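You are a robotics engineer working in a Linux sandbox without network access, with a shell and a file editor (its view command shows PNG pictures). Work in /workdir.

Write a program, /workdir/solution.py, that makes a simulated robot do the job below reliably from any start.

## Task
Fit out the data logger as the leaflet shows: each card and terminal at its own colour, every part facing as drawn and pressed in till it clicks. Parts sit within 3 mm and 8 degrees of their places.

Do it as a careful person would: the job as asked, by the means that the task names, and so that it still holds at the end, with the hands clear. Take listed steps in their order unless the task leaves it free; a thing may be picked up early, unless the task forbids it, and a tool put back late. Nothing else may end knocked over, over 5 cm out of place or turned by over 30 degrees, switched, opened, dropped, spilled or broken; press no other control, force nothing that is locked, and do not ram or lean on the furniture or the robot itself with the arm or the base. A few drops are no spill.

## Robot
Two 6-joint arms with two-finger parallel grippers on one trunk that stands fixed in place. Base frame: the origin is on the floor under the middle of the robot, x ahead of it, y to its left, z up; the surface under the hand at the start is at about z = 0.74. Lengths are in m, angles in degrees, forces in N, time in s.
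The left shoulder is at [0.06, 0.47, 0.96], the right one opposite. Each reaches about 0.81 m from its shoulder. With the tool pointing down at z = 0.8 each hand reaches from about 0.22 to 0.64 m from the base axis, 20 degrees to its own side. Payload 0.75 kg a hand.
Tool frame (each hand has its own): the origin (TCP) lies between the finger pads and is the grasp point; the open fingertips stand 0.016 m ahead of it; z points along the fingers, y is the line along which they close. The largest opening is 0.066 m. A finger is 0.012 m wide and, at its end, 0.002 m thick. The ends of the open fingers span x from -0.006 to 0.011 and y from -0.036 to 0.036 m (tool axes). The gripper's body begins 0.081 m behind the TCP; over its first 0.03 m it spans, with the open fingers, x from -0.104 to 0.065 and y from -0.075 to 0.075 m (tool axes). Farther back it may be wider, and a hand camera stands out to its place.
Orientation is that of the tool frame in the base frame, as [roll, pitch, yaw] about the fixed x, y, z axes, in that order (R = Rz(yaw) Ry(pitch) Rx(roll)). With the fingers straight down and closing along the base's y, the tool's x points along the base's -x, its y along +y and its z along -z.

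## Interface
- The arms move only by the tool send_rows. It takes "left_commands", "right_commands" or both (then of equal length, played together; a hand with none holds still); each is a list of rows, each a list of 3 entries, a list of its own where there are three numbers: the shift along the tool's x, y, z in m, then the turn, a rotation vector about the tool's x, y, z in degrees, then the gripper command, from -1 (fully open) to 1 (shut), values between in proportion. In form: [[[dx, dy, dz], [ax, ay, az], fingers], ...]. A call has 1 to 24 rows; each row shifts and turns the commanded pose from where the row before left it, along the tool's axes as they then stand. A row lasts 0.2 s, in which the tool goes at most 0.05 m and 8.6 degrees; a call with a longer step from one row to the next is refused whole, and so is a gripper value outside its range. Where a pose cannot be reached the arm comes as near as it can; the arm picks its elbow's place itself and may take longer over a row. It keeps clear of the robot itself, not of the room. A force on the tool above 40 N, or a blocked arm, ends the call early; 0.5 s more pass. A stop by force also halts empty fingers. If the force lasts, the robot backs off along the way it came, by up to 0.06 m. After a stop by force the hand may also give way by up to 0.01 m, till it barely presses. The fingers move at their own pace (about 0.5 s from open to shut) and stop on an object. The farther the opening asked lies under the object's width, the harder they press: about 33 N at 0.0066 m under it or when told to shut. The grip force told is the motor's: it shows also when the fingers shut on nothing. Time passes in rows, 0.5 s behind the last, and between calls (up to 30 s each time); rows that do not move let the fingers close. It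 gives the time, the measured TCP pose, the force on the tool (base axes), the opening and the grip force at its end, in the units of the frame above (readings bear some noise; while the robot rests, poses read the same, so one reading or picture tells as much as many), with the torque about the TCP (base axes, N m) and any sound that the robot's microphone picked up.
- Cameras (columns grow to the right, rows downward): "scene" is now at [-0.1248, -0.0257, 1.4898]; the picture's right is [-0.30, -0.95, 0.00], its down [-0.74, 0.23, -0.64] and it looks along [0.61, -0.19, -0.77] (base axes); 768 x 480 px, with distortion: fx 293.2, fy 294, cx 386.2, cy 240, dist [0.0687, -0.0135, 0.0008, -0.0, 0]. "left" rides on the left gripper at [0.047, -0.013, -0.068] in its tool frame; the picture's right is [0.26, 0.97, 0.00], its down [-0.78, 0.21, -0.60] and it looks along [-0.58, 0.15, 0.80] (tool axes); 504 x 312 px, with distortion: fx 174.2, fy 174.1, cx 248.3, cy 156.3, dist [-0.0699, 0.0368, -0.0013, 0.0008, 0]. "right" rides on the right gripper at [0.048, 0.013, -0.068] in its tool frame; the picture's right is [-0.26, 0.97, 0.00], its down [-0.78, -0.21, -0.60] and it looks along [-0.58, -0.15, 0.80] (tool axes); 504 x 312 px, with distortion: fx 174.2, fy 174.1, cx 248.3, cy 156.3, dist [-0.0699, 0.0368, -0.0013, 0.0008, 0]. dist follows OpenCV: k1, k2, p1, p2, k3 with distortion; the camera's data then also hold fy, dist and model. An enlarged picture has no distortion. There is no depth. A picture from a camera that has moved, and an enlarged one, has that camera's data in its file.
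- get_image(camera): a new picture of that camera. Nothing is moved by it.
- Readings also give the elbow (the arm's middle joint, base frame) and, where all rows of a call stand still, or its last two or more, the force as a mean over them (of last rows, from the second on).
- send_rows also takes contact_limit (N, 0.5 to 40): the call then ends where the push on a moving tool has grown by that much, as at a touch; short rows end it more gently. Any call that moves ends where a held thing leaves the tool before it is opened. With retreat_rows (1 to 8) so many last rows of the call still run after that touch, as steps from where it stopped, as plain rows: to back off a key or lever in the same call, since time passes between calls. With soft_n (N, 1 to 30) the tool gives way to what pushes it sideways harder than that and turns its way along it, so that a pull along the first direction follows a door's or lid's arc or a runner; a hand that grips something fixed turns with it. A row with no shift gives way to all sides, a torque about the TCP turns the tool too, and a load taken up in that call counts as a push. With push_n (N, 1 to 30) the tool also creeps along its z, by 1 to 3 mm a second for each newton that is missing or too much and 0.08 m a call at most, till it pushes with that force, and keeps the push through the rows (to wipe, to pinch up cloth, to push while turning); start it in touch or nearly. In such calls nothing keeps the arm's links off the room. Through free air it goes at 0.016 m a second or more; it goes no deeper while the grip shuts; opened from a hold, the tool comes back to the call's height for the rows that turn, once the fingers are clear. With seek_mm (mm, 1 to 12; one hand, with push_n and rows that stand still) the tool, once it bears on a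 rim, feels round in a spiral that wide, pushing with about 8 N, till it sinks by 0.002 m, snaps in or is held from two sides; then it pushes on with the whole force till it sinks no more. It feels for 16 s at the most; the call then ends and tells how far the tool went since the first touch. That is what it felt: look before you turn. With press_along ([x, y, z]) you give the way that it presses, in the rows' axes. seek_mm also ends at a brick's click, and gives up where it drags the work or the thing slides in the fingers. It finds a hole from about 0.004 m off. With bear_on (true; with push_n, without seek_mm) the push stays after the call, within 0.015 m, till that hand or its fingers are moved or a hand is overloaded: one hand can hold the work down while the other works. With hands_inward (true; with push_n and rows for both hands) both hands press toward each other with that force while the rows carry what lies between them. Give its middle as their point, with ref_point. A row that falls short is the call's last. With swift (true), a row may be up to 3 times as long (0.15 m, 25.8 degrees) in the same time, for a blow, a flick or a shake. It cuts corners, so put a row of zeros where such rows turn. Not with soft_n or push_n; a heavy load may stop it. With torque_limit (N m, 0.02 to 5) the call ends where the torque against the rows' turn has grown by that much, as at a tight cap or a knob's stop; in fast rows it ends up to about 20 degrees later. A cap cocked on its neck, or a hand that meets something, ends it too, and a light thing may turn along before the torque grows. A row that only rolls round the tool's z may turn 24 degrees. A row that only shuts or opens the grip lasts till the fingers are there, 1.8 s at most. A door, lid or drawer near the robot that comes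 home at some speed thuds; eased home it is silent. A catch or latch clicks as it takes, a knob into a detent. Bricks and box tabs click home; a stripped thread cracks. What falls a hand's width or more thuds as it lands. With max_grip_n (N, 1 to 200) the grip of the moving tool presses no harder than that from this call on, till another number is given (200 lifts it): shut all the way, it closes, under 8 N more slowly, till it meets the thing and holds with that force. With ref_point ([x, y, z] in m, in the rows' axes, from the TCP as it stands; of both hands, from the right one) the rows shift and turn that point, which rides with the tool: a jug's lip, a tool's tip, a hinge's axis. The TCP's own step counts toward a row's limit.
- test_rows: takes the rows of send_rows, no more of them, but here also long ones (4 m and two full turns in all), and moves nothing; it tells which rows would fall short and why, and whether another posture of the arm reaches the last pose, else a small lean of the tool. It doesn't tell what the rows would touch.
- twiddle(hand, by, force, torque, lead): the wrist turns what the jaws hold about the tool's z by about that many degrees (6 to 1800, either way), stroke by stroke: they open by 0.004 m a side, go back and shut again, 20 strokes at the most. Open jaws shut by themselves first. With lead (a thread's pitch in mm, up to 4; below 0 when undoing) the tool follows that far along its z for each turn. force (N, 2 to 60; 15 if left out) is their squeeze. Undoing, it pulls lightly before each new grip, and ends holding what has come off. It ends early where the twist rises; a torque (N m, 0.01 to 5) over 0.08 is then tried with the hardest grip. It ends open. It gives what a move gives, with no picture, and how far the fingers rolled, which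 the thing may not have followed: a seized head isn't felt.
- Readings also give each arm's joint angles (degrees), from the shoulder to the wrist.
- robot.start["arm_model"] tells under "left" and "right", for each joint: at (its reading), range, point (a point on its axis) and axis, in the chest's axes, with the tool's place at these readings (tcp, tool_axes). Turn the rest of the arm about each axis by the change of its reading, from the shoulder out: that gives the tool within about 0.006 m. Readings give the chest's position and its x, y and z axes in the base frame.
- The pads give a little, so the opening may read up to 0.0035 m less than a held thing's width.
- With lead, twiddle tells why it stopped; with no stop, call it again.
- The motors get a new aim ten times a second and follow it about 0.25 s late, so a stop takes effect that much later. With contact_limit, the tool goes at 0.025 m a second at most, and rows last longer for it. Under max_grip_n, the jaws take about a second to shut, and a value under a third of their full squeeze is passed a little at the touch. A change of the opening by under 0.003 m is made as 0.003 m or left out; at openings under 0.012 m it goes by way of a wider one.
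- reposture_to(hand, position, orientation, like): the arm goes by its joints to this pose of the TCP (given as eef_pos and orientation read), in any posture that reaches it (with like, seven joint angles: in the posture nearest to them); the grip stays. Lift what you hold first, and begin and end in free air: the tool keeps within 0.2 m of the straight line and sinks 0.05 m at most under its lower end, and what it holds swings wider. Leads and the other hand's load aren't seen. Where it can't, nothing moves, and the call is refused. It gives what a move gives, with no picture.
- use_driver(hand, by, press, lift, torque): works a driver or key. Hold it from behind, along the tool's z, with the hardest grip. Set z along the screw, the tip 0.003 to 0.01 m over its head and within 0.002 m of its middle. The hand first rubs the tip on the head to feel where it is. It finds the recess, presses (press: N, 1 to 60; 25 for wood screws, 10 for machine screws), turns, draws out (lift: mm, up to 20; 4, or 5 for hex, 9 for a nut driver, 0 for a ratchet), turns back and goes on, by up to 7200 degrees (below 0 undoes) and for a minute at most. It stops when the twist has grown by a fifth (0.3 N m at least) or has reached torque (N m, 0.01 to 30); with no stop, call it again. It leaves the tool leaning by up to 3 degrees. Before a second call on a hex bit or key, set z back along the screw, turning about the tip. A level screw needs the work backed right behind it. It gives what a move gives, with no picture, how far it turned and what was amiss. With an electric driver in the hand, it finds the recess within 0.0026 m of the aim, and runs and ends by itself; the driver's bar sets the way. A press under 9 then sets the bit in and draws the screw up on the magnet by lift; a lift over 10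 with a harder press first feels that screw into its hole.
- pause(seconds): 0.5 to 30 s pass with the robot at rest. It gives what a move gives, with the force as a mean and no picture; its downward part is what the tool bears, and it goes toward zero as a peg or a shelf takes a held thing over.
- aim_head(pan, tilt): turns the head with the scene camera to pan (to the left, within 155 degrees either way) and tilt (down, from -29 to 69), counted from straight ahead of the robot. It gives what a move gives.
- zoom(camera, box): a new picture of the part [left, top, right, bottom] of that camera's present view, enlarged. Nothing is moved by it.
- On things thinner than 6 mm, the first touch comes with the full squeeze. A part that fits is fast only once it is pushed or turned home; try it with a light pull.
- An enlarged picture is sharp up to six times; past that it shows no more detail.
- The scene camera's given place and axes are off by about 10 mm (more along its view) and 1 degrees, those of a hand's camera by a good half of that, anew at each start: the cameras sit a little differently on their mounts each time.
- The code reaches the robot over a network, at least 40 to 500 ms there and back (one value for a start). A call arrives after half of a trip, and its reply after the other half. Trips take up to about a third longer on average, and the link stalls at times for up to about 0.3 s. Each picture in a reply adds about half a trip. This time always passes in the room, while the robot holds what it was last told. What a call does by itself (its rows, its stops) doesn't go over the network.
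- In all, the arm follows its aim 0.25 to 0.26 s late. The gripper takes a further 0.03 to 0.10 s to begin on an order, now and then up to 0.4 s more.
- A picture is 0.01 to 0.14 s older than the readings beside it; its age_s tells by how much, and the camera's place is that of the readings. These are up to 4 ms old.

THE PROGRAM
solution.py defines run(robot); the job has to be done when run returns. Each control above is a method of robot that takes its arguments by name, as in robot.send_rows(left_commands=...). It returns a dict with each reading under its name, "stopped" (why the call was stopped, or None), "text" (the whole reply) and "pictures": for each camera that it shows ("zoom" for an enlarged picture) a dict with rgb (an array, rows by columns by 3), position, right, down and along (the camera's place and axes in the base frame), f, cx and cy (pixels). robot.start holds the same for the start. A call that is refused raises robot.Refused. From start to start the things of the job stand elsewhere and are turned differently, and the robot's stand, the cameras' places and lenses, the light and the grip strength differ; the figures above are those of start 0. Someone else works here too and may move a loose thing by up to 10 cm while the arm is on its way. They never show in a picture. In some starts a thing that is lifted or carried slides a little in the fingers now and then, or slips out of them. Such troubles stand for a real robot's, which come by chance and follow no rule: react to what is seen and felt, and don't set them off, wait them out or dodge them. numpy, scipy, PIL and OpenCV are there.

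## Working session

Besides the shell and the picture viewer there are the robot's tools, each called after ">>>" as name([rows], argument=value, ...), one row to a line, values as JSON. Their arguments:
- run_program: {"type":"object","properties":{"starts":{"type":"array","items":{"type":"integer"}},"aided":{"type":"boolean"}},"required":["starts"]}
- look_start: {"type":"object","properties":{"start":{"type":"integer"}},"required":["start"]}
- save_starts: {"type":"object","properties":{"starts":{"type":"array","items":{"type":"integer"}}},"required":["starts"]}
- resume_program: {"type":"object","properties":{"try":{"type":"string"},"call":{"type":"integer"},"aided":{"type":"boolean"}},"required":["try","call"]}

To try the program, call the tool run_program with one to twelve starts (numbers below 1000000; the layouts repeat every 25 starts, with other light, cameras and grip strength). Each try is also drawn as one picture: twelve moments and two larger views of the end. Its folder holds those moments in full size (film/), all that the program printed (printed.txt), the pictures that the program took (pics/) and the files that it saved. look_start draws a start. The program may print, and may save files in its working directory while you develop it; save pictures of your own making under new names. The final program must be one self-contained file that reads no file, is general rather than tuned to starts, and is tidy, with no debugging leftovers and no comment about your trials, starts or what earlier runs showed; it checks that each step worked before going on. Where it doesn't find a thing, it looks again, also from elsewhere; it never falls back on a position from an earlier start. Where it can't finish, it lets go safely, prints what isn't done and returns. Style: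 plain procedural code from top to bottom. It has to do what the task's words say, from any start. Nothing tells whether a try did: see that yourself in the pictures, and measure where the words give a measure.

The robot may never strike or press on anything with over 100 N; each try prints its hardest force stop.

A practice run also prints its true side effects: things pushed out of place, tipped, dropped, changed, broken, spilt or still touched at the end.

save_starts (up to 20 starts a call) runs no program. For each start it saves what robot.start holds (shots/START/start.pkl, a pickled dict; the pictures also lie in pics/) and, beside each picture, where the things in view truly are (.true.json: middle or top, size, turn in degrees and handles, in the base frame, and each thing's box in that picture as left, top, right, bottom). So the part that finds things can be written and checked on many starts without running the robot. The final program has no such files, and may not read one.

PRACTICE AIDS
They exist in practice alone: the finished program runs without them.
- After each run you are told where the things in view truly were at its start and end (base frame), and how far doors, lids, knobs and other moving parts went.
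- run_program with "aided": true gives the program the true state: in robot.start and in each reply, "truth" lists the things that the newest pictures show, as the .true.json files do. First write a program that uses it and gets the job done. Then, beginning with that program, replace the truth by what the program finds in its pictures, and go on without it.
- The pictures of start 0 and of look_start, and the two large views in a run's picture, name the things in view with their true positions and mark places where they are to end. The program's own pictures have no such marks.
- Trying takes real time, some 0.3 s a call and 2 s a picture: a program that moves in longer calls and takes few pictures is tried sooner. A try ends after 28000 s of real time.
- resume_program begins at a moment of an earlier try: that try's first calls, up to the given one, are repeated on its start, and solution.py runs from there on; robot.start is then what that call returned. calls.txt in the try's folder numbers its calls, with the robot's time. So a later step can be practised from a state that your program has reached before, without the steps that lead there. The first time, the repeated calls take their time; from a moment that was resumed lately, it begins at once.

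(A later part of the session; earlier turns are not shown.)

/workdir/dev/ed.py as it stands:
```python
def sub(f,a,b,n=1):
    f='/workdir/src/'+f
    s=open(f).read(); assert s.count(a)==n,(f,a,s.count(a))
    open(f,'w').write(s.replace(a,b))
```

View /workdir/v/s.png

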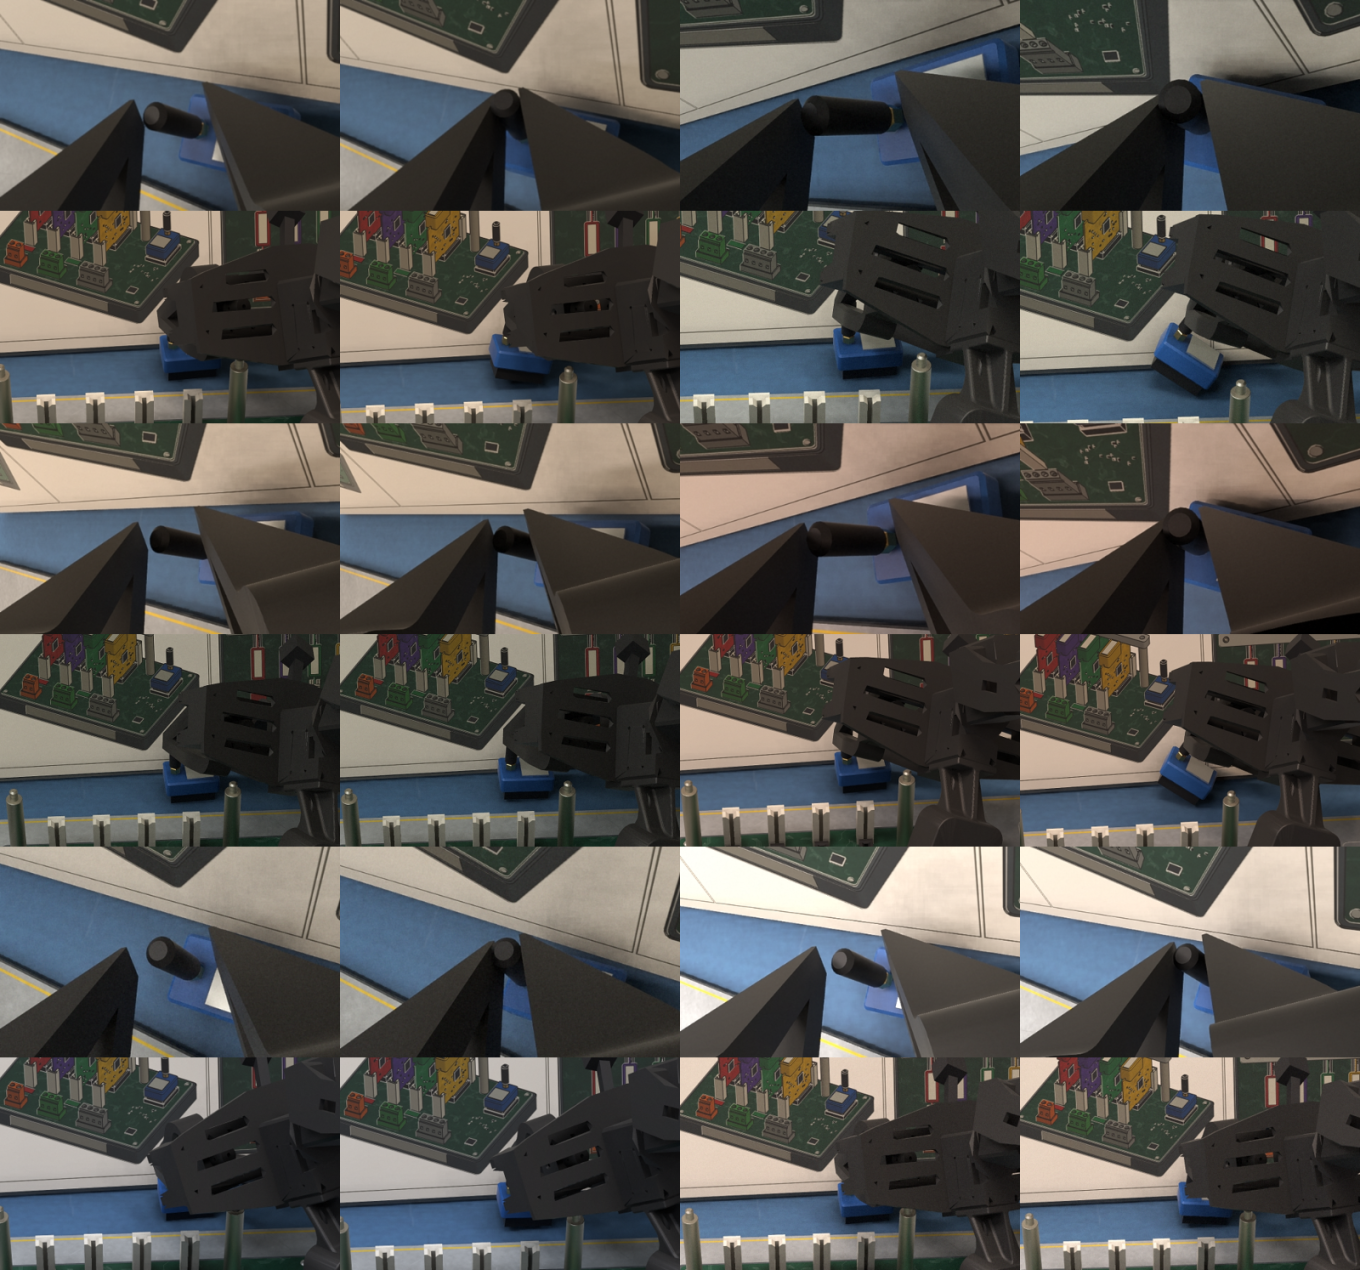

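```bash
cd /workdir; cp -r src old/src_064; awk 'length>120 {print FILENAME": "FNR}' src/[a-g]_*.py | head; awk 'length>120' src/[a-g]_*.py | grep -v '#D$'; cat src/build.sh; wc -l src/*.py; diff -r old/src_062 src | head -150
```

```text
src/d_arms.py: 151
src/d_arms.py: 153
src/d_arms.py: 171
src/d_arms.py: 270
src/d_arms.py: 273
src/e_see.py: 40
src/e_see.py: 129
src/e_see.py: 182
src/e_seek.py: 211
src/e_seek.py: 227
                           (46 - q[:, 2]) / 6, (30 - q[:, 4]) / 20, (15 - body) / 12, (3 - body) / 2, (4 - fingers) / 5])
#!/bin/bash
# build.sh: dev build;  build.sh final: tidy build;  build.sh resume RUNDIR CALL [extra file]
cd /workdir/src
cat [a-f]_*.py > ../dev/lib.py
if [ "$1" = final ]; then cat [a-g]_*.py | grep -v '#D$' > ../solution.py
elif [ "$1" = resume ]; then cat [a-g]_*.py $4 dbg.py > ../solution.py
python3 -c "
import pickle,base64
print()
print('RESUME =',repr(($3,base64.b64encode(pickle.load(open('/workdir/runs/$2/log.pkl','rb'))['MARKS'][$3]).decode())))" >> ../solution.py
else cat [a-g]_*.py $1 dbg.py > ../solution.py; fi
python3 -c "import ast;ast.parse(open('/workdir/solution.py').read())"
python3 ../dev/undef.py
   153 src/a_shapes.py
   141 src/b_things.py
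   199 src/c_vision.py
   310 src/d_arms.py
    68 src/dbg.py
   191 src/e_see.py
   236 src/e_seek.py
   313 src/f_plan.py
   418 src/g_job.py
    18 src/t0.py
    59 src/t1.py
    55 src/t2.py
    40 src/t3.py
    51 src/t4.py
    49 src/x1.py
     6 src/x2.py
    19 src/x3.py
    16 src/x4.py
    20 src/x5.py
  2362 total
diff -r old/src_062/b_things.py src/b_things.py
91,92c91,93
<     grips += [(shift(11, 0, z) @ spin(2, a) @ G, width, cost) for z in (35, 43) for a in range(0, 180, 10)
<               for G, width, cost in grips_across(0, 8, [(0, 0, 0)], 5.0) if G[2, 2] < -0.3]
---
>     for z, deep, cost in ((36, 5, 4), (42, 5, 5), (42, 2.5, 25), (43, 0, 70)):  # the very tips squeeze the antenna out
>         grips += [(shift(11, 0, z) @ spin(2, a) @ G @ shift(z=deep), width, cost) for a in range(0, 180, 10)
>                   for G, width, _ in grips_across(0, 8, [(0, 0, 0)]) if G[2, 2] < -0.3]
diff -r old/src_062/f_plan.py src/f_plan.py
61c61
<     good = (np.minimum(q, high) > LOW + [6, 6, 18, 8, 13, 8]) & (np.maximum(q, high) < HIGH - [8, 3, 8, 8, 8, 8])
---
>     good = (np.minimum(q, high) > LOW + [6, 6, 18, 8, 13, 8]) & (np.maximum(q, high) < HIGH - [8, 1, 8, 8, 8, 8])
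69,71c69,71
<         excess = np.array([lean / 50, (lean - 52) / 7, (q[:, 1] - 60) / 6, (62 - q[:, 2]) / 20, (46 - q[:, 2]) / 6,
<                            (30 - q[:, 4]) / 20, (15 - body) / 12, (4 - fingers) / 5])
<         cost[index] = np.where((fingers > 0.4) & (body > 3), (excess.clip(0) ** 2).sum(0), np.inf)
---
>         excess = np.array([lean / 50, (lean - 52) / 7, (q[:, 1] - 60) / 6, q[:, 1] - 66.5, (62 - q[:, 2]) / 20,
>                            (46 - q[:, 2]) / 6, (30 - q[:, 4]) / 20, (15 - body) / 12, (3 - body) / 2, (4 - fingers) / 5])
>         cost[index] = np.where((fingers > 0.4) & (body > -3), (excess.clip(0) ** 2).sum(0), np.inf)
Only in src: x5.py
```

```bash
cd /workdir; cat src/f_plan.py
```

```text
# ---------------------------------------------------------------- planning

CELL = 2.0
CORNER = np.array([0.0, -900.0])
SLICES = np.array([16, 12, 8, 4, 0, -5, -10, -16, -23, -30, -37, -45, -52])
FINGER = np.array([(np.interp(z, [-52, -43, -35, 16], x), np.interp(z, [-52, -35, 16], y), z) for z in SLICES
                   for x in ([-28, -25, -20, -2.3], [2.6] * 4, [32, 28, 20, 7.5]) for y in ([6, 5, 0], [25, 24, 1.8])])
SKEWS = list(product((0, -15, 15, -28, 28, -42, 42), (0, -10, 10, -20, 20, -32, 32)))
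BODY = np.array([(x, y, z) for x, z in ((-24, -111), (-24, -96), (-24, -81), (-8, -81), (8, -81), (24, -81), (24, -96),
                                        (24, -111)) for y in range(-75, 76, 15)]
                + [(x, y, z) for x in range(-104, -39, 16) for y in (-24, -8, 8, 24) for z in (max(x - 50, -100), -135)]
                + [(x, y, z) for x, z in ((42, -74), (54, -66), (65, -84), (45, -110)) for y in (-20, 0, 20)], float)


def clutter():
    """The robot's own front, and where other things may stand: beside the jig and behind it, save where a part lies."""
    chassis = WORLD['chassis']
    x, y, _ = apply(inv(chassis), np.concatenate([s['corners'] for s in loose_shapes()] + [chassis[None, :3, 3]])).T
    right, leaflet = y[np.abs(x) < 115].min(initial=-360) - 25, min(y[x > 165].max(initial=-900) + 10, -100)
    zones = [box(-110, 100, -900, right, 0, 140), box(-110, 400, 480, 900, 0, 150), box(195, 400, leaflet, 900, 0, 280)]
    return moved(zones, chassis) + [box(0, 185, -900, 900, 0, 855)]


def height_map(but, extra):
    """How high the known things and the extra shapes stand at each place."""
    shapes = moved(standing_shapes(but), WORLD['chassis']) + loose_shapes(but) + extra
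    heights = np.full((900, 480), TABLE, np.float32)
    for s in sorted(shapes, key=lambda s: s['corners'][:, 2].max()):
        outline = cv2.convexHull(((s['corners'][:, :2] - CORNER) / CELL * 16).astype(np.int32))
        cv2.fillConvexPoly(heights, outline, float(s['corners'][:, 2].max()), shift=4)
    return heights


def height_maps(but=None):
    """How high things stand round each place: for the fingers, for the gripper's body and for the arm."""
    heights = height_map(but, clutter())
    return [cv2.dilate(heights, cv2.getStructuringElement(cv2.MORPH_ELLIPSE, (n, n))) for n in (3, 9, 35)]


def above(heights, P):
    cells = ((P[..., :2] - CORNER) / CELL + 0.5).astype(int)
    return P[..., 2] - heights[cells[..., 1].clip(0, 899), cells[..., 0].clip(0, 479)]


def room(maps, hand, q, opening):
    """How far the fingers, and how far the rest of the arm, are above what lies under them, for many postures."""
    tools = tool_at(hand, q)
    P = apply(tools, np.r_[FINGER, FINGER * [1, -1, 1]])
    P += np.repeat([0.5, -0.5], len(FINGER))[:, None] * (tools[:, :3, 1] * np.reshape(opening, (-1, 1)))[:, None]
    links = np.concatenate([apply(frames(hand, q)[3], [(0, 0, 0), (0, 0, -70), (0, 0, -140)]),
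                            apply(tools, [(0, 0, -150)])], 1)
    body = np.minimum(above(maps[1], apply(tools, BODY)).min(1), above(maps[2], links).min(1) - 35)
    return above(maps[0], P).min(1), body


def strain(maps, hand, tools, openings):
    """How awkward each tool pose is for the arm, coming straight down to it; inf where it won't do."""
    cost = np.full(len(tools), np.inf)
    index = np.flatnonzero(tools[:, 2, 2] < -0.3)
    q, high = joints_for(hand, tools[index]), joints_for(hand, shift(z=25) @ tools[index])
    good = (np.minimum(q, high) > LOW + [6, 6, 18, 8, 13, 8]) & (np.maximum(q, high) < HIGH - [8, 1, 8, 8, 8, 8])
    good = (good & (np.abs(q - high) < 60)).all(1)
    index, q = index[good], q[good]
    if len(index):
        openings = np.broadcast_to(openings, len(tools))[index]
        fingers, body = room(maps, hand, q, openings)
        fingers = np.minimum(fingers, room(maps, hand, q, np.maximum(openings - 10, 0))[0])
        lean = np.degrees(np.arccos(-tools[index, 2, 2].clip(-1, 1)))
        excess = np.array([lean / 50, (lean - 52) / 7, (q[:, 1] - 60) / 6, q[:, 1] - 66.5, (62 - q[:, 2]) / 20,
                           (46 - q[:, 2]) / 6, (30 - q[:, 4]) / 20, (15 - body) / 12, (3 - body) / 2, (4 - fingers) / 5])
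        cost[index] = np.where((fingers > 0.4) & (body > -3), (excess.clip(0) ** 2).sum(0), np.inf)
    return cost


def skewed(tools, skew):
    """The tool poses turned about their fingertips: by one angle round the plumb line and by another out of level."""
    turns = Rotation.from_rotvec([0, 0, skew[0]] + skew[1] * np.cross(tools[..., :3, 1], [0, 0, 1]), degrees=True)
    tips = apply(tools, TIP)
    return pose(turns.as_matrix(), tips - turns.apply(tips) + [0, 0, abs(skew[1]) / 12]) @ tools


def spare_for(skew):
    """By how much the fingers open wider than the part."""
    return 12 + abs(skew[0]) / 2 + abs(skew[1]) / 6


def grip_costs(part, maps, T, spare, skew=(0, 0)):
    """For each hand and each grip, the cost of holding the part at T with the fingers opening by spare.

    The hand's camera sees too little of the part if it looks straight down or nearly level."""
    level = np.flatnonzero(np.abs(part['grips'][:, :3, 1] @ T[2, :3]) < 0.4)
    costs = np.full((2, len(part['grips'])), np.inf)
    for k, hand in enumerate(SIDE):
        if len(level):
            tools = skewed(T @ part['grips'][level], skew)
            sight = np.degrees(np.arccos(tools[:, 2, :3] @ unit(ARMS[hand]['mount'][:3, 3] - TIP)))
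            costs[k, level] = strain(maps, hand, tools, np.minimum(part['widths'][level] + spare, 66))
            costs[k, level] += np.maximum((22 - sight) / 10, (sight - 60) / 14).clip(0) ** 2
    unsure = abs(skew[0]) / 6 + abs(skew[1]) / 6 + (part['widths'] * skew[1] / 290) ** 4
    return (costs + part['costs'] / 2 + unsure).ravel()


def occupant(place, part):
    """The part, be it this one or another, that stands where this one would be at the place; or None."""
    return next((other for other in PARTS if other['T'] is not None
                 and norm(middle_of(other) - middle_of(part, place)) < 21), None)


def resting_places(part, maps):
    """Poses in which the part may be set down on the way, and what each adds to the cost."""
    places, is_card = [], part['name'] in SLOTS
    if is_card:
        places = [(T, 0) for T in WORLD['chassis'] @ CARD_PLACES if occupant(T, part) is None]
    for x, y in ((320, 0), (330, 60), (330, -60), (340, -150), (340, -250), (340, 150)):
        for rest in part['rests'][:1 if part is RETAINER else 3]:
            for T in shift(x, y, TABLE) @ spin(2, np.arange(0, 360, 30)) @ rest:
                P = apply(T, part['corners'])
                if (P[:, 2] - above(maps[2], P) < TABLE + 1).all():
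                    places.append((T, 8 * is_card))
    return places


def spare_place(hand, origin):
    """Where the held part, which was taken from origin, is best set down if it won't go where it was meant to."""
    arm, maps = ARMS[hand], height_maps()
    places, extras = map(np.array, zip((origin, 10), *resting_places(arm['held'], maps)))
    return places[(strain(maps, hand, places @ inv(arm['hold']), arm['width'] + 10) + extras / 2).argmin()]


def plan(part, shunned, early=False):
    """The first move of the best way home for the part: hand, grip, its skew and where to. Early, it stops on the way.

    A skewed grip reaches farther, since the closing fingers turn the part, but it is too unsure to go home with."""
    maps = height_maps(part)
    places = list(WORLD['chassis'] @ np.array(part['homes']))
    homes = len(places)
    skews = SKEWS[:1] if part['lodged'] else SKEWS
    start = np.array([grip_costs(part, maps, part['T'], spare_for(skew), skew) for skew in skews])
    for hand, grip in shunned:
        alike = np.abs(part['grips'] - part['grips'][grip])[:, :3, :3].max((1, 2)) < 0.3
        start[:, list(SIDE).index(hand) * len(alike) + np.flatnonzero(alike)] += 2
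    onward = 1.5 * np.array([grip_costs(part, maps, T, 6) for T in places])
    if (occupant(places[0], part) or part) is not part:
        return None
    if early or (start[0] + onward).min() > 7:
        stops = resting_places(part, maps)
        places += [T for T, _ in stops]
        costs = np.array([grip_costs(part, maps, T, 12) + extra / 2 for T, extra in stops]).reshape(-1, start.shape[1])
        left = np.full(len(costs), np.inf)
        for _ in range(3):
            left = 5 + (costs + np.r_[onward, costs + left[:, None]].min(0)).min(1)
        onward = np.r_[onward, costs + left[:, None]]
    total = onward + np.array([start[0] + (np.inf if early else 0)] * homes + [start.min(0)] * (len(places) - homes))
    place, choice = np.unravel_index(total.argmin(), total.shape)
    skew = skews[start[:, choice].argmin() if place >= homes else 0]
    print('  plan', part['name'], total.min().round(1), start[:, choice].min().round(1), skew, 'home' if place < homes else places[place][:3, 3].round())  #D
    if np.isinf(total.min()):
        return None
    side, grip = divmod(choice, len(part['grips']))
    print('   ', list(SIDE)[side], 'tips', apply(part['grips'][grip], TIP).round(), 'closing', part['grips'][grip][:3, 1].round(), 'along', (part['T'] @ part['grips'][grip])[:3, 2].round(2), (places[place] @ part['grips'][grip])[:3, 2].round(2), 'x up', (part['T'] @ part['grips'][grip])[2, 0].round(2))  #D
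    return list(SIDE)[side], grip, skew, places[place]


def fingertips_at(maps, points, least_lean):
    """The cost, the hand and the tool's pose that best bring a corner of the shut fingertips to each of the points;
    and that corner, which the pose has at the origin."""
    tools = np.concatenate([leaning(np.arange(0, 360, 15), lean, flip)
                            for lean in range(least_lean, 61, 10) for flip in (0, 180)])
    tips = np.where(tools[:, 2, :1] < 0, [7.5, 0, 16], [-2.3, 0, 16])
    tools[:, :3, 3] = -np.einsum('nij,nj->ni', tools[:, :3, :3], tips)
    costs = np.array([np.mean([strain(maps, hand, shift(*point) @ tools, 0) for point in points], 0) for hand in SIDE])
    side, k = np.unravel_index(costs.argmin(), costs.shape)
    return costs.min(), list(SIDE)[side], tools[k], tips[k]


def on_edge(bar):
    return abs(bar['T'][2, 2]) < 0.6


def drags(bar):
    """Where a fingertip can bear on the bar, the way it may go from there, and the poses that the bar passes through.

    Lying flat, the bar is towed by one end and trails behind: lengthwise by a hole, or crosswise toward the robot by
    its far edge, since the fingertip would slip off the top. On its narrow side, it is toppled."""
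    T, middle, found = bar['T'], middle_of(bar), []
    for end in (-1, 1):
        heading = np.degrees(np.arctan2(end * T[1, 1], end * T[0, 1]))
        if on_edge(bar):
            for way in 20 * spin(2, [heading - 90, heading + 90])[:, :3, 0]:
                fallen = shift(*middle + 0.6 * way) @ spin(2, heading - 90) @ shift(z=-1)
                found.append((middle + 45 * end * T[:3, 1] + [0, 0, 7], way, fallen[None]))
            continue
        hole = middle + 66 * end * T[:3, 1] + 5 * np.sign(T[2, 2]) * T[:3, 2]
        for angle, length in product(range(-90, 91, 10), (50, 80, 110, 140)):
            way, gone = spin(2, heading + angle)[:3, 0], np.linspace(0, length, 7)
            lag = 2 * np.degrees(np.arctan(np.tan(np.radians(angle) / 2) * np.exp(-gone / 100)))
            passed = pose(spin(2, heading + angle - lag - 90)[:, :3, :3], hole + np.outer(gone, way))
            hook = spin(2, heading)[:3, :3] @ [-14, -15 * np.sign(angle), 0] * (abs(angle) > 35)
            if way[0] < 0 or not hook.any():
                found.append((hole + hook, length * way, passed @ shift(0, -66, -10)))
    return found


def plan_drag(bar):
    """Where the bar lies out of the grips' reach, the drag that helps most: its point, its way, the bar's pose after
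    it, and the hand with its tool's pose and fingertip. Else None."""
    maps = height_maps(bar)
    ground = cv2.erode(maps[0], np.ones((5, 5)))
    sole = np.c_[np.tile([-7, 7], 15), np.repeat(np.linspace(-73, 73, 15), 2), np.zeros(30)]
    best = min(grip_costs(bar, maps, bar['T'], spare_for(skew), skew).min() for skew in SKEWS[:5]), None
    print('  drag? cost', round(best[0], 1))  #D
    for point, way, passed in drags(bar) if best[0] > 7 else []:
        gaps = above(ground, apply(passed, sole)).min(1)
        if gaps.min() > min(gaps[0], 0) - 3.5 and gaps[-1] > -4:
            T = shift(z=-gaps[-1]) @ passed[-1]
            cost = min(20, *[grip_costs(bar, maps, T, spare_for(skew), skew).min() for skew in SKEWS[:5]])
            effort, *finger = fingertips_at(maps, point + [0, 0, 2] + [0 * way, way], 45 if on_edge(bar) else 30)
            effort += on_edge(bar) * max(way @ finger[1][:3, 2], 0)  # a finger that leans over the bar holds it up
            best = min(best, (cost + effort / 2 + norm(way) / 200, (point, way, T, *finger)), key=first_of)
    if best[1]: print('  drag', round(best[0], 1), best[1][0].round(), best[1][1].round(), best[1][4][:3, 2].round(2))  #D
    return best[1]


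def plan_turn(bar):
    """How to turn the bar over: the hand, a grip near one end, and the bar's poses from standing on its other end
    down to lying on its other face. None if there is no room for that."""
    maps, best = height_maps(bar), (np.inf, None)
    start = grip_costs(bar, maps, bar['T'], spare_for(SKEWS[0]))
    up, along = np.sign(bar['T'][2, 2]), apply(bar['grips'], TIP)[:, 1]
    for (flat, _), end in product(resting_places(bar, maps), (-1, 1)):
        foot = shift(0, -73 * end, 5 + 5 * up)
        poses = turned(bar, flat, spin(1, 90 + 90 * up)) @ foot @ spin(0, -up * end * np.arange(72, -1, -6)) @ inv(foot)
        path = apply(poses, (0, 54 * end, 5))
        tools = shift(*path[-1] - path[0]) @ poses[0] @ bar['grips']
        costs = start + grip_costs(bar, maps, poses[0], 12) + np.tile(np.where(abs(along - 54 * end) < 1, 0, np.inf), 2)
        costs += np.concatenate([strain(maps, hand, tools, 26) for hand in SIDE])
        side, grip = divmod(costs.argmin(), len(along))
        best = min(best, (costs.min(), (list(SIDE)[side], grip, poses)), key=first_of)
    if best[1]: print('  turn', round(best[0], 1), best[1][0], (bar['T'] @ bar['grips'][best[1][1]])[:3, 2], (best[1][2][0] @ bar['grips'][best[1][1]])[:3, 2], middle_of(bar, best[1][2][0]), middle_of(bar, best[1][2][-1]), best[1][2][-1][:3, 2])  #D
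    return best[1]


def shortfall(maps, hand, route):
    """By how much the arm and what it holds come too near to things at worst, on a route of joint angles.

    Passing close beside a tall thing counts for a little."""
    arm = ARMS[hand]
    q = np.concatenate([route[:1]] + [between(hand, a, b, 8) for a, b in zip(route, route[1:])])
    tools, points = tool_at(hand, q), TIP[None]
    if arm['held']:
        points = apply(arm['hold'], np.linspace(arm['held']['middle'], arm['held']['corners'][::3], 4).reshape(-1, 3))
    near, far = (above(heights, apply(tools, points)).min(1) for heights in maps[1:])
    clear = np.array([np.min([*room(maps, hand, q, arm['width'])] + [near] * bool(arm['held']), 0), far])
    way = np.r_[0, np.cumsum(norm(np.diff(tools[:, :3, 3], axis=0), axis=1))]
    wanted = np.minimum([[35], [10]], np.minimum(clear[:, :1] + way / 3, clear[:, -1:] + (way[-1] - way) / 3) - 4)
    return (wanted - clear).max(1).clip(0) @ [1, 0.1]


def route_to(hand, goal, least):
    """Joint angles that lead to the goal by way of two lifted postures; None if there is no room for any."""
    start, maps, routes = ARMS[hand]['q'], height_maps(ARMS[hand]['held']), []
    lifts = [(lift, bend * lift) for lift in (0, 5, 11, 20, 32) if lift >= least for bend in (0, 0.7)[:1 + (lift > 5)]]
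    for pair in sorted(product(lifts, lifts), key=lambda pair: np.sum(np.multiply(pair, [1, 0.2]))):
        route = np.array([start, start, goal, goal])
        share = np.clip((route[1:3, 1] + 32) / (np.array(pair)[:, 0] + 1e-6), 0, 1)
        route[1:3, 1:3] += share[:, None] * pair * [-1, 1]
        routes.append((shortfall(maps, hand, route), route))
        if routes[-1][0] < 1:
            break
    short, route = min(routes, key=first_of)
    print('  travel', hand, goal.round(), 'lift', (route[1:3, 1:3] - route[[0, 3], 1:3]).round().ravel(), 'short', round(short, 1))  #D
    if short < 25:
        return [q for a, b in zip(route, route[1:])
                for q in np.linspace(a, b, int(np.ceil((np.abs(b - a) / [45, 45, 45, 90, 90, 120]).max())) + 1)[1:]]


def travel(robot, hand, T):
    """Takes the tool to T over whatever stands in the way, by a higher route if one fails. Tells if it is there."""
    goal = joints_for(hand, T)
    if ((goal > LOW) & (goal < HIGH + 4)).all():
        for least in (0, 11, 20):
            anchor(robot, hand)
            route = route_to(hand, goal, least)
            if route is None:
                break
            if all(jump(robot, hand, q) for q in route):
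                return True
    return False


def park(robot, hand):
    """Takes the arm out of the other's way and out of the scene camera's view."""
    for _ in range(3):
        if travel(robot, hand, shift(310, 480 * SIDE[hand], 1030) @ leaning(0, 0)):
            return
        glide(robot, hand, 50)


def vantage(robot, point, facings, distance=1.0):
    """Takes a hand's camera to where it sees the point, from along one of the facings if it can. Gives the hand."""
    tools = np.concatenate([leaning(np.arange(0, 360, 15), lean, flip) for lean in (0, 20, 40) for flip in (0, 180)])
    tools = shift(*point) @ tools @ shift(46 * distance, 0, -70 * distance)
    maps, options = height_maps(), []
    for hand, arm in ARMS.items():
        sight = unit((tools @ arm['mount'])[:, :3, 3] - point)
        costs = strain(maps, hand, shift(z=-20) @ tools, 66) + np.abs(joints_for(hand, tools)[:, 5]) / 150
        costs += 20 * np.maximum(0.6 - (sight @ np.transpose(facings)).max(1), 0)
        options.append((costs.min(), hand, tools[costs.argmin()]))
    cost, hand, T = min(options, key=lambda option: option[0])
    set_fingers(robot, hand, 66)
    return hand if np.isfinite(cost) and travel(robot, hand, T) else None
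```

```bash
cd /workdir; cat src/g_job.py
```

```text
# ---------------------------------------------------------------- the job

def wake(robot):
    """Clears the view, gauges the cameras and the arms, and finds everything. Tells whether that worked."""
    note_reply(robot.start)
    LENSES.update(robot.start['pictures'])
    for hand, arm in ARMS.items():
        arm['mount'] = inv(arm['read']) @ camera_pose(robot.start['pictures'][hand])
    for hand in SIDE:
        find_mount(robot, hand)
    if not find_chassis(robot):
        return False
    views = wide_views(robot)
    for part in sorted(PARTS, key=lambda part: -norm(TINTS[part['name']])):
        find(robot, part, views)
    for hand, s in SIDE.items():
        for y in (100, 160, 40):
            travel(robot, hand, shift(500, y * s, 940) @ leaning(-20 * s, 45, 180))
            if take_bearings(robot, hand, apply(WORLD['chassis'], (0, 50 * s, 20))):
                break
        else:
            return False
        park(robot, hand)
    return True


def search(robot, part, closely):
    """Looks for the part with the scene camera; if that fails or is not trusted, also from the hands."""
    track_chassis(robot)
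    if find(robot, part) and not closely:
        return True
    seen = part['T']
    spots = [(60, -100, 0), (60, 100, 0), (-60, 0, 0), (-60, -260, 0), (-60, 260, 0), (-220, -120, 0), (-220, 120, 0)]
    for point in ([] if seen is None else [middle_of(part)]) + list(apply(WORLD['chassis'], spots)):
        hand = vantage(robot, point, [(0, 0, 1)], 3.0)
        if hand is not None:
            take_bearings(robot, hand, point, part)
            found = find(robot, part, [hand_view(robot, hand, point, 1.7)])
            park(robot, hand)
            if found:
                return True
    part['T'] = seen
    return seen is not None


def inspect(robot, part):
    """Looks at the part from other sides till it is plain which way it faces. Tells whether it is still there."""
    for _ in range(4):
        if part['margin'] > 6:
            break
        best, rival = part['T'], part['rival']
        same_top = best[:3, 2] @ rival[:3, 2] > 0.7
        hand = vantage(robot, middle_of(part), [-T[:3, 0] if same_top else T[:3, 2] for T in (best, rival)])
        if hand is None:
            break
        seen = see_loose(robot, hand, part)
        park(robot, hand)
        if seen is None:
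            return False
    return True


def holding(hand):
    arm = ARMS[hand]
    return arm['held'] is not None and arm['width'] > arm['held_width'] - 3


def pull(robot, hand, way):
    """Draws the held part up by way, too lightly to lift the chassis with it. Tells whether it came."""
    return slide(robot, hand, way, 12 if ARMS[hand]['held']['name'] in SLOTS else 8, PADS, 0.7)


def clearest_opening(hand, part, tool, opening):
    """The opening with which the fingers hide least of the part from their camera; the given one if that will do."""
    eye, points = apply(tool, ARMS[hand]['mount'][:3, 3]), apply(part['T'], part['corners'])
    widths = np.array([opening, 66, 0])
    hiding = np.array([hidden(points, eye, moved(finger_shapes(width), tool)).mean() for width in widths])
    cramped = room(height_maps(), hand, joints_for(hand, np.array([tool] * 3)), widths)[0] < 8
    print('  hidden', hiding, cramped)  #D
    return widths[(hiding + [0, 0.25, 0.25] + cramped * [0, 1, 1]).argmin()]


def pick(robot, hand, part, grip, skew):
    """Takes the part and lifts it clear. Tells whether that worked."""
    arm, G, width = ARMS[hand], part['grips'][grip], part['widths'][grip]
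    planned, opening = part['T'], width + spare_for(skew) + 1
    over = shift(z=40) @ skewed(planned @ G, skew)
    set_fingers(robot, hand, clearest_opening(hand, part, over, opening))
    if not travel(robot, hand, over):
        return False
    T = see_loose(robot, hand, part)
    if T is None or apart(T, planned) > 12:
        return False
    tool = skewed(T @ G, skew)
    if joints_for(hand, shift(z=16) @ tool)[2] < 29:
        return False
    set_fingers(robot, hand, opening)
    sink(robot, hand, shift(z=16) @ tool, [TIP], 9)
    left = sink(robot, hand, tool, [TIP], 4)
    if abs(skew[1]) > 10:
        set_fingers(robot, hand, width + (opening - width) / 2)
        left = sink(robot, hand, shift(z=-2.5) @ tool, [TIP], 2) - 2.5
    print('  at grip', (apply(tool_now(hand), TIP) - apply(tool, TIP)).round(1), turn_of(tool_now(hand) @ inv(tool)).round(1))  #D
    if left > 4 or not -4 < set_fingers(robot, hand, 0) - width < 2 + norm(skew) / 5:
        print('  width', arm['width'])  #D
        set_fingers(robot, hand, opening)
        glide(robot, hand, 40)
        return False
    print('  gripped', round(arm['width'], 1), 'of', width)  #D
    miss = inv(tool_now(hand)) @ tool
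    hold = shift(*apply(miss, TIP) * [1, 0, 1]) @ spin(1, turn_of(miss)[1]) @ shift(*-TIP) @ inv(G)
    arm.update(held=part, held_width=min(arm['width'], width), hold=hold)
    if part['lodged'] and not pull(robot, hand, part['depth'] + 3):
        seat = seat_of(part, planned)  # a part that is fast in its home has clicked, even if unheard
        WORLD['clicks'] += is_home(part, seat) and planned[2, 3] < seat[2, 3] + 2.5
        return False
    glide(robot, hand, 15 if part['lodged'] else 30)
    part.update(T=None, lodged=False)
    if holding(hand):
        see_held(robot, hand)
    return holding(hand)


def aim_for(hand, place, height=0.0):
    """The tool's pose that puts the held part that high over the place; and the part's foot, in the tool's frame."""
    hold, corners = ARMS[hand]['hold'], ARMS[hand]['held']['corners']
    heights = apply(place, corners)[:, 2]
    return shift(z=height) @ place @ inv(hold), apply(hold, corners[heights < heights.min() + 6])


def check_hold(robot, hand, place):
    """Looks at the held part and its place. Gives how far aside of it the part's foot is, and its corners' heights."""
    take_bearings(robot, hand, place[:3, 3], ARMS[hand]['held'])
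    see_held(robot, hand)
    T, foot = aim_for(hand, place)
    print('  misfit', np.round(gap_to(hand, T, foot), 1), turn_of(tool_now(hand) @ ARMS[hand]['hold'] @ inv(place)).round(1))  #D
    return gap_to(hand, T, foot)[0], (apply(tool_now(hand), foot) - apply(T, foot))[:, 2]


def set_down(robot, hand, place):
    """Stands the held part on the table. Tells whether it bears on it."""
    check_hold(robot, hand, place)
    sink(robot, hand, *aim_for(hand, place, 12), 8)
    left = sink(robot, hand, *aim_for(hand, place, -14), 2.5)
    print('  down', np.round(gap_to(hand, *aim_for(hand, place)), 1), ARMS[hand]['force'])  #D
    relax(robot, hand)
    return left < 26


def slant_to(part, T, point):
    """How far aside a push from the point must go for each mm down, to aim at the part's catch and set it upright."""
    way = apply(T, part['catch']) - point
    tilt = T[:2, 2] * np.sign(T[2, 2])
    return np.clip(way[:2] / -way[2] - 6 * tilt, -0.6, 0.6) * (part['name'] in SLOTS)


def withdraw(robot, hand, place, rim):
    """Draws the held part up out of the place, whose rim is that high. Tells whether it came free."""
    relax(robot, hand)
    way = rim + 3 - gap_to(hand, *aim_for(hand, place))[1]
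    if way > 1 and not pull(robot, hand, way):
        return False
    glide(robot, hand, 10)
    return True


def insert(robot, hand, place, home):
    """Leads the held part into the place, and presses it in if that is its home. Tells whether it stands in it.

    After landing on the rim it aims a little aside, first along the camera's sight, where that judges worst. A card
    is aimed a little to its handle's side, since a push on its far corner would swing it in the fingers. The
    retainer's far end is wiggled over its pin."""
    arm, part = ARMS[hand], ARMS[hand]['held']
    rim, inner = (part['depth'], 0.6 * part['depth']) if home else (19, 3)
    clicks, presses, swings, wiggle = WORLD['clicks'], 0, 0, 1.5 * (part is RETAINER)
    sight = unit(tool_now(hand)[:3, :3] @ (TIP - arm['mount'][:3, 3]) * [1, 1, 0])
    asides = np.r_[[np.zeros(3)], apply(spin(2, [0, 180, 90, 270]), 1.2 * sight)]
    if part['name'] in SLOTS:
        asides = asides / 2 - 0.7 * place[:3, 0]
    for _ in range(16):
        blocked = bearing(hand)
        if blocked or gap_to(hand, *aim_for(hand, place))[1] < rim:
            relax(robot, hand)  # a click would not be heard while pictures are taken
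        if not holding(hand) or WORLD['clicks'] > clicks:
            break
        off, heights = check_hold(robot, hand, place)
        clear, outside = 0 if blocked else heights.min() - rim, heights > inner + rim / 4
        if clear > 0 and joints_for(hand, aim_for(hand, place, rim)[0])[2] < 29:
            break
        if clear > 13 or clear > 5 and off > 4:
            sink(robot, hand, *aim_for(hand, place, rim + 9), 7)
        elif clear > 2:
            sink(robot, hand, *aim_for(hand, shift(*asides[0]) @ place, rim + 2), 2.5)
            feel(robot, hand, *aim_for(hand, shift(*asides[0]) @ place, inner), wiggle)
        elif off > 3.5 + rim / 12 or (outside.all() if wiggle else outside.any()):
            asides, swings = np.roll(asides, -1, 0), 0
            if not withdraw(robot, hand, place, rim):
                return True
        elif outside.any() and swings < 2:
            swings += 1
            for _ in range(3):
                steer(robot, hand, *aim_for(hand, place, heights.min()), wiggle + swings / 2)
                trace('swing', hand, *aim_for(hand, place))  #D
        else:
            high = sink(robot, hand, *aim_for(hand, place @ spin(1, 0.5 * (part['name'] in SLOTS))), 2.5)
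            print('  sunk to', np.round(gap_to(hand, *aim_for(hand, place)), 1), arm['force'])  #D
            pads = apply(tool_now(hand), PADS)
            if not home or WORLD['clicks'] > clicks:
                relax(robot, hand)
                return True
            slide(robot, hand, -high - 8, 22 + 4 * presses, PADS, 0.4, slant_to(part, place, pads))
            presses += 1 if norm((apply(place, part['catch']) - pads)[:2]) < 38 else 3
            if WORLD['clicks'] > clicks or presses > 2 or not pull(robot, hand, 9):
                return True
    if WORLD['clicks'] == clicks and holding(hand):
        withdraw(robot, hand, place, rim)
    return WORLD['clicks'] > clicks


def put(robot, hand, place):
    """Takes the held part to the place, to stay there. Tells whether it rests there."""
    part = ARMS[hand]['held']
    seat = seat_of(part, place)
    if not holding(hand) or not travel(robot, hand, aim_for(hand, place, 28 + part['depth'] * (seat is not None))[0]):
        return False
    if seat is None:
        return set_down(robot, hand, place)
    part['tried'] |= bool(is_home(part, seat))
    return insert(robot, hand, seat, is_home(part, seat))


def lower(robot, hand):
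    """Lowers the held part till it bears on whatever is under it."""
    sink(robot, hand, shift(z=-190) @ tool_now(hand), [TIP], 4)
    relax(robot, hand)


def let_go(robot, hand):
    """Opens the fingers a little and takes them up and off the part."""
    arm, part = ARMS[hand], ARMS[hand]['held']
    part.update(T=None, votes=[])
    if holding(hand):
        T = tool_now(hand) @ arm['hold']
        part.update(T=T, lodged=seat_of(part, T) is not None, votes=[(T, min(part['margin'], 8))])
    arm['held'] = None
    set_fingers(robot, hand, arm['width'] + 10)
    glide(robot, hand, 35)


def move(robot, part, shunned, early=False):
    """Takes the part one move nearer to its home. Tells whether there is a way."""
    step = plan(part, shunned, early)
    if step is None:
        return False
    hand, grip, skew, place = step
    origin = part['T']
    if not pick(robot, hand, part, grip, skew):
        shunned.append((hand, grip))
    elif not put(robot, hand, place) and holding(hand):
        shunned.append((hand, grip))
        if not put(robot, hand, spare_place(hand, origin)):
            lower(robot, hand)
    if ARMS[hand]['held']:
        let_go(robot, hand)
    park(robot, hand)
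    return True


def drag(robot, bar):
    """Drags the bar with a fingertip, if no grip reaches it where it lies. Tells whether it set about that."""
    step, planned = plan_drag(bar), bar['T']
    if step is None:
        return False
    point, way, after, hand, T, tip = step
    set_fingers(robot, hand, 50)
    seen = see_loose(robot, hand, bar) if travel(robot, hand, shift(*point + [0, 0, 30]) @ T) else None
    if seen is not None:
        T = shift(*apply(seen @ inv(planned), point)) @ T
        set_fingers(robot, hand, 0)
        sink(robot, hand, shift(z=4) @ T, [tip], 6)
        sink(robot, hand, shift(z=-12) @ T, [tip], 2.5)
        tow(robot, hand, way)
        glide(robot, hand, 30)
        bar['T'] = after
    park(robot, hand)
    return True


def turn_over(robot, bar):
    """Stands the bar on one end and lays it down on its other face, while it swings in the fingers."""
    step = plan_turn(bar)
    if step is None:
        return
    hand, grip, poses = step
    arm = ARMS[hand]
    if pick(robot, hand, bar, grip, SKEWS[0]):
        if put(robot, hand, poses[0]):
            path, start = apply(poses @ bar['grips'][grip], TIP), tool_now(hand)
            for point in path[1:]:
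                steer(robot, hand, shift(*point - path[0]) @ start, [TIP])
                trace('arc', hand, shift(*point - path[0]) @ start, [TIP])  #D
            arm['hold'] = inv(tool_now(hand)) @ poses[-1]
        if holding(hand):
            lower(robot, hand)
    if arm['held']:
        let_go(robot, hand)
    park(robot, hand)


def press_home(robot, part):
    """Presses on a part that stands in its home with the tips of the shut fingers."""
    clicks = WORLD['clicks']
    for point in apply(WORLD['chassis'] @ part['homes'][0], part['presses']):
        cost, hand, T, tip = fingertips_at(height_maps(), [point + [0, 0, 12]], 0)
        T = shift(*point) @ T
        set_fingers(robot, hand, 0)
        if np.isfinite(cost) and travel(robot, hand, shift(z=part['depth'] + 20) @ T):
            take_bearings(robot, hand, point, part)
            sink(robot, hand, shift(z=10) @ T, [tip], 6)
            high = sink(robot, hand, shift(z=-3) @ T, [tip], 2.5)
            print('  touched', hand, (apply(tool_now(hand), tip) - point).round(1), T[:3, 2].round(2))  #D
            if WORLD['clicks'] == clicks:
                slide(robot, hand, -high - 4, 30, tip, 0.25, slant_to(part, part['T'], point))
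            glide(robot, hand, 30)
        park(robot, hand)
        if WORLD['clicks'] > clicks:
            return


def is_home(part, seat):
    return seat is not None and norm(WORLD['chassis'] @ np.array(part['homes']) - seat, axis=(1, 2)).min() < 1


def at_home(part):
    """Whether the part stands in its home, fully or part way."""
    seat = None if part['T'] is None else seat_of(part, part['T'])
    return is_home(part, seat) and (part is not RETAINER or apart(seat, part['T']) < 2)


def upside_down(part):
    """Whether the part, which has not clicked, is the retainer and lies right down on its posts.

    Its two faces look alike, but it clicks only one way up."""
    return part is RETAINER and at_home(part) and (middle_of(part) - middle_of(part, seat_of(part, part['T'])))[2] < 2.5


def fit_part(robot, part):
    """Takes the part home, by as many moves as that needs, and notes whether it has clicked in."""
    clicks, shunned, presses, misses = WORLD['clicks'], [], 0, 0
    for _ in range(12):
        checkpoint()  #D
        if not search(robot, part, misses > 1):
            return
        before = middle_of(part)
        if presses and upside_down(part):
            presses = 0
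            turn_over(robot, part)
        elif at_home(part) and presses < 2:
            presses += 1
            press_home(robot, part)
        elif part is RETAINER and not part['lodged'] and drag(robot, part):
            presses = 0
        elif inspect(robot, part):
            presses = 0
            if not move(robot, part, shunned):
                if misses > 1:
                    return
                misses += 1
        if part['T'] is not None and is_home(part, seat_of(part, part['T'])) and WORLD['clicks'] > clicks:
            part.update(T=seat_of(part, part['T']), done=True)
            return
        misses = misses + 1 if part['T'] is not None and norm(middle_of(part) - before) < 3 and not presses else 0


def behind_chassis(part):
    """Whether the part lies where the fitted cards would bar the way to it."""
    x, y, _ = apply(inv(WORLD['chassis']), middle_of(part))
    return x > 68 and abs(y) < 140 and not part['lodged']


def fetch(robot, part):
    """Makes sure that the part is found, and brings it forward if it lies behind the chassis."""
    shunned = []
    for _ in range(6):
        checkpoint()  #D
        if not (search(robot, part, False) and behind_chassis(part) and move(robot, part, shunned, early=True)):
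            return


def fit_all(robot):
    """Goes through the leaflet's steps in their order, and stops at one that it cannot finish."""
    ready = wake(robot)
    for part in PARTS:
        if ready and (part['T'] is None or behind_chassis(part)):
            fetch(robot, part)
    for step in (PARTS[:4], PARTS[4:5], PARTS[5:6], PARTS[6:]):
        for part in step * 2:
            if ready and not part['done']:
                print('==', part['name'])  #D
                fit_part(robot, part)
        ready = all(part['done'] for part in step)


def run(robot):
    try:
        fit_all(robot)
    except robot.Refused as refusal:
        print('The robot refused a call:', refusal)
        for hand, arm in ARMS.items():
            arm['adrift'] = True
            if arm['held']:
                lower(robot, hand)
                let_go(robot, hand)
            glide(robot, hand, 60)
    for hand in SIDE:
        set_fingers(robot, hand, 66)
    left = [part['name'] for part in PARTS if not part['done']]
    print('Not done: ' + ', '.join(left) if left else 'All parts have clicked into their places.')
```

```bash
cd /workdir/src; PYTHONPATH=../dev python3 - <<'E'
from ed import sub
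sub('f_plan.py','''        excess = np.array([lean / 50, (lean - 52) / 7, (q[:, 1] - 60) / 6, q[:, 1] - 66.5, (62 - q[:, 2]) / 20,
                           (46 - q[:, 2]) / 6, (30 - q[:, 4]) / 20, (15 - body) / 12, (3 - body) / 2, (4 - fingers) / 5])
''','''        excess = np.array([lean / 50, (lean - 52) / 7, (q[:, 1] - 60) / 6, q[:, 1] - 66.5,
                           (62 - q[:, 2]) / 20, (46 - q[:, 2]) / 6, (30 - q[:, 4]) / 20,
                           (15 - body) / 12, (3 - body) / 2, (4 - fingers) / 5])
''')
E
awk 'length>120' [a-g]_*.py | grep -v '#D$'; ./build.sh
```

```text
unused globals ['make_card', 'make_terminal']
```

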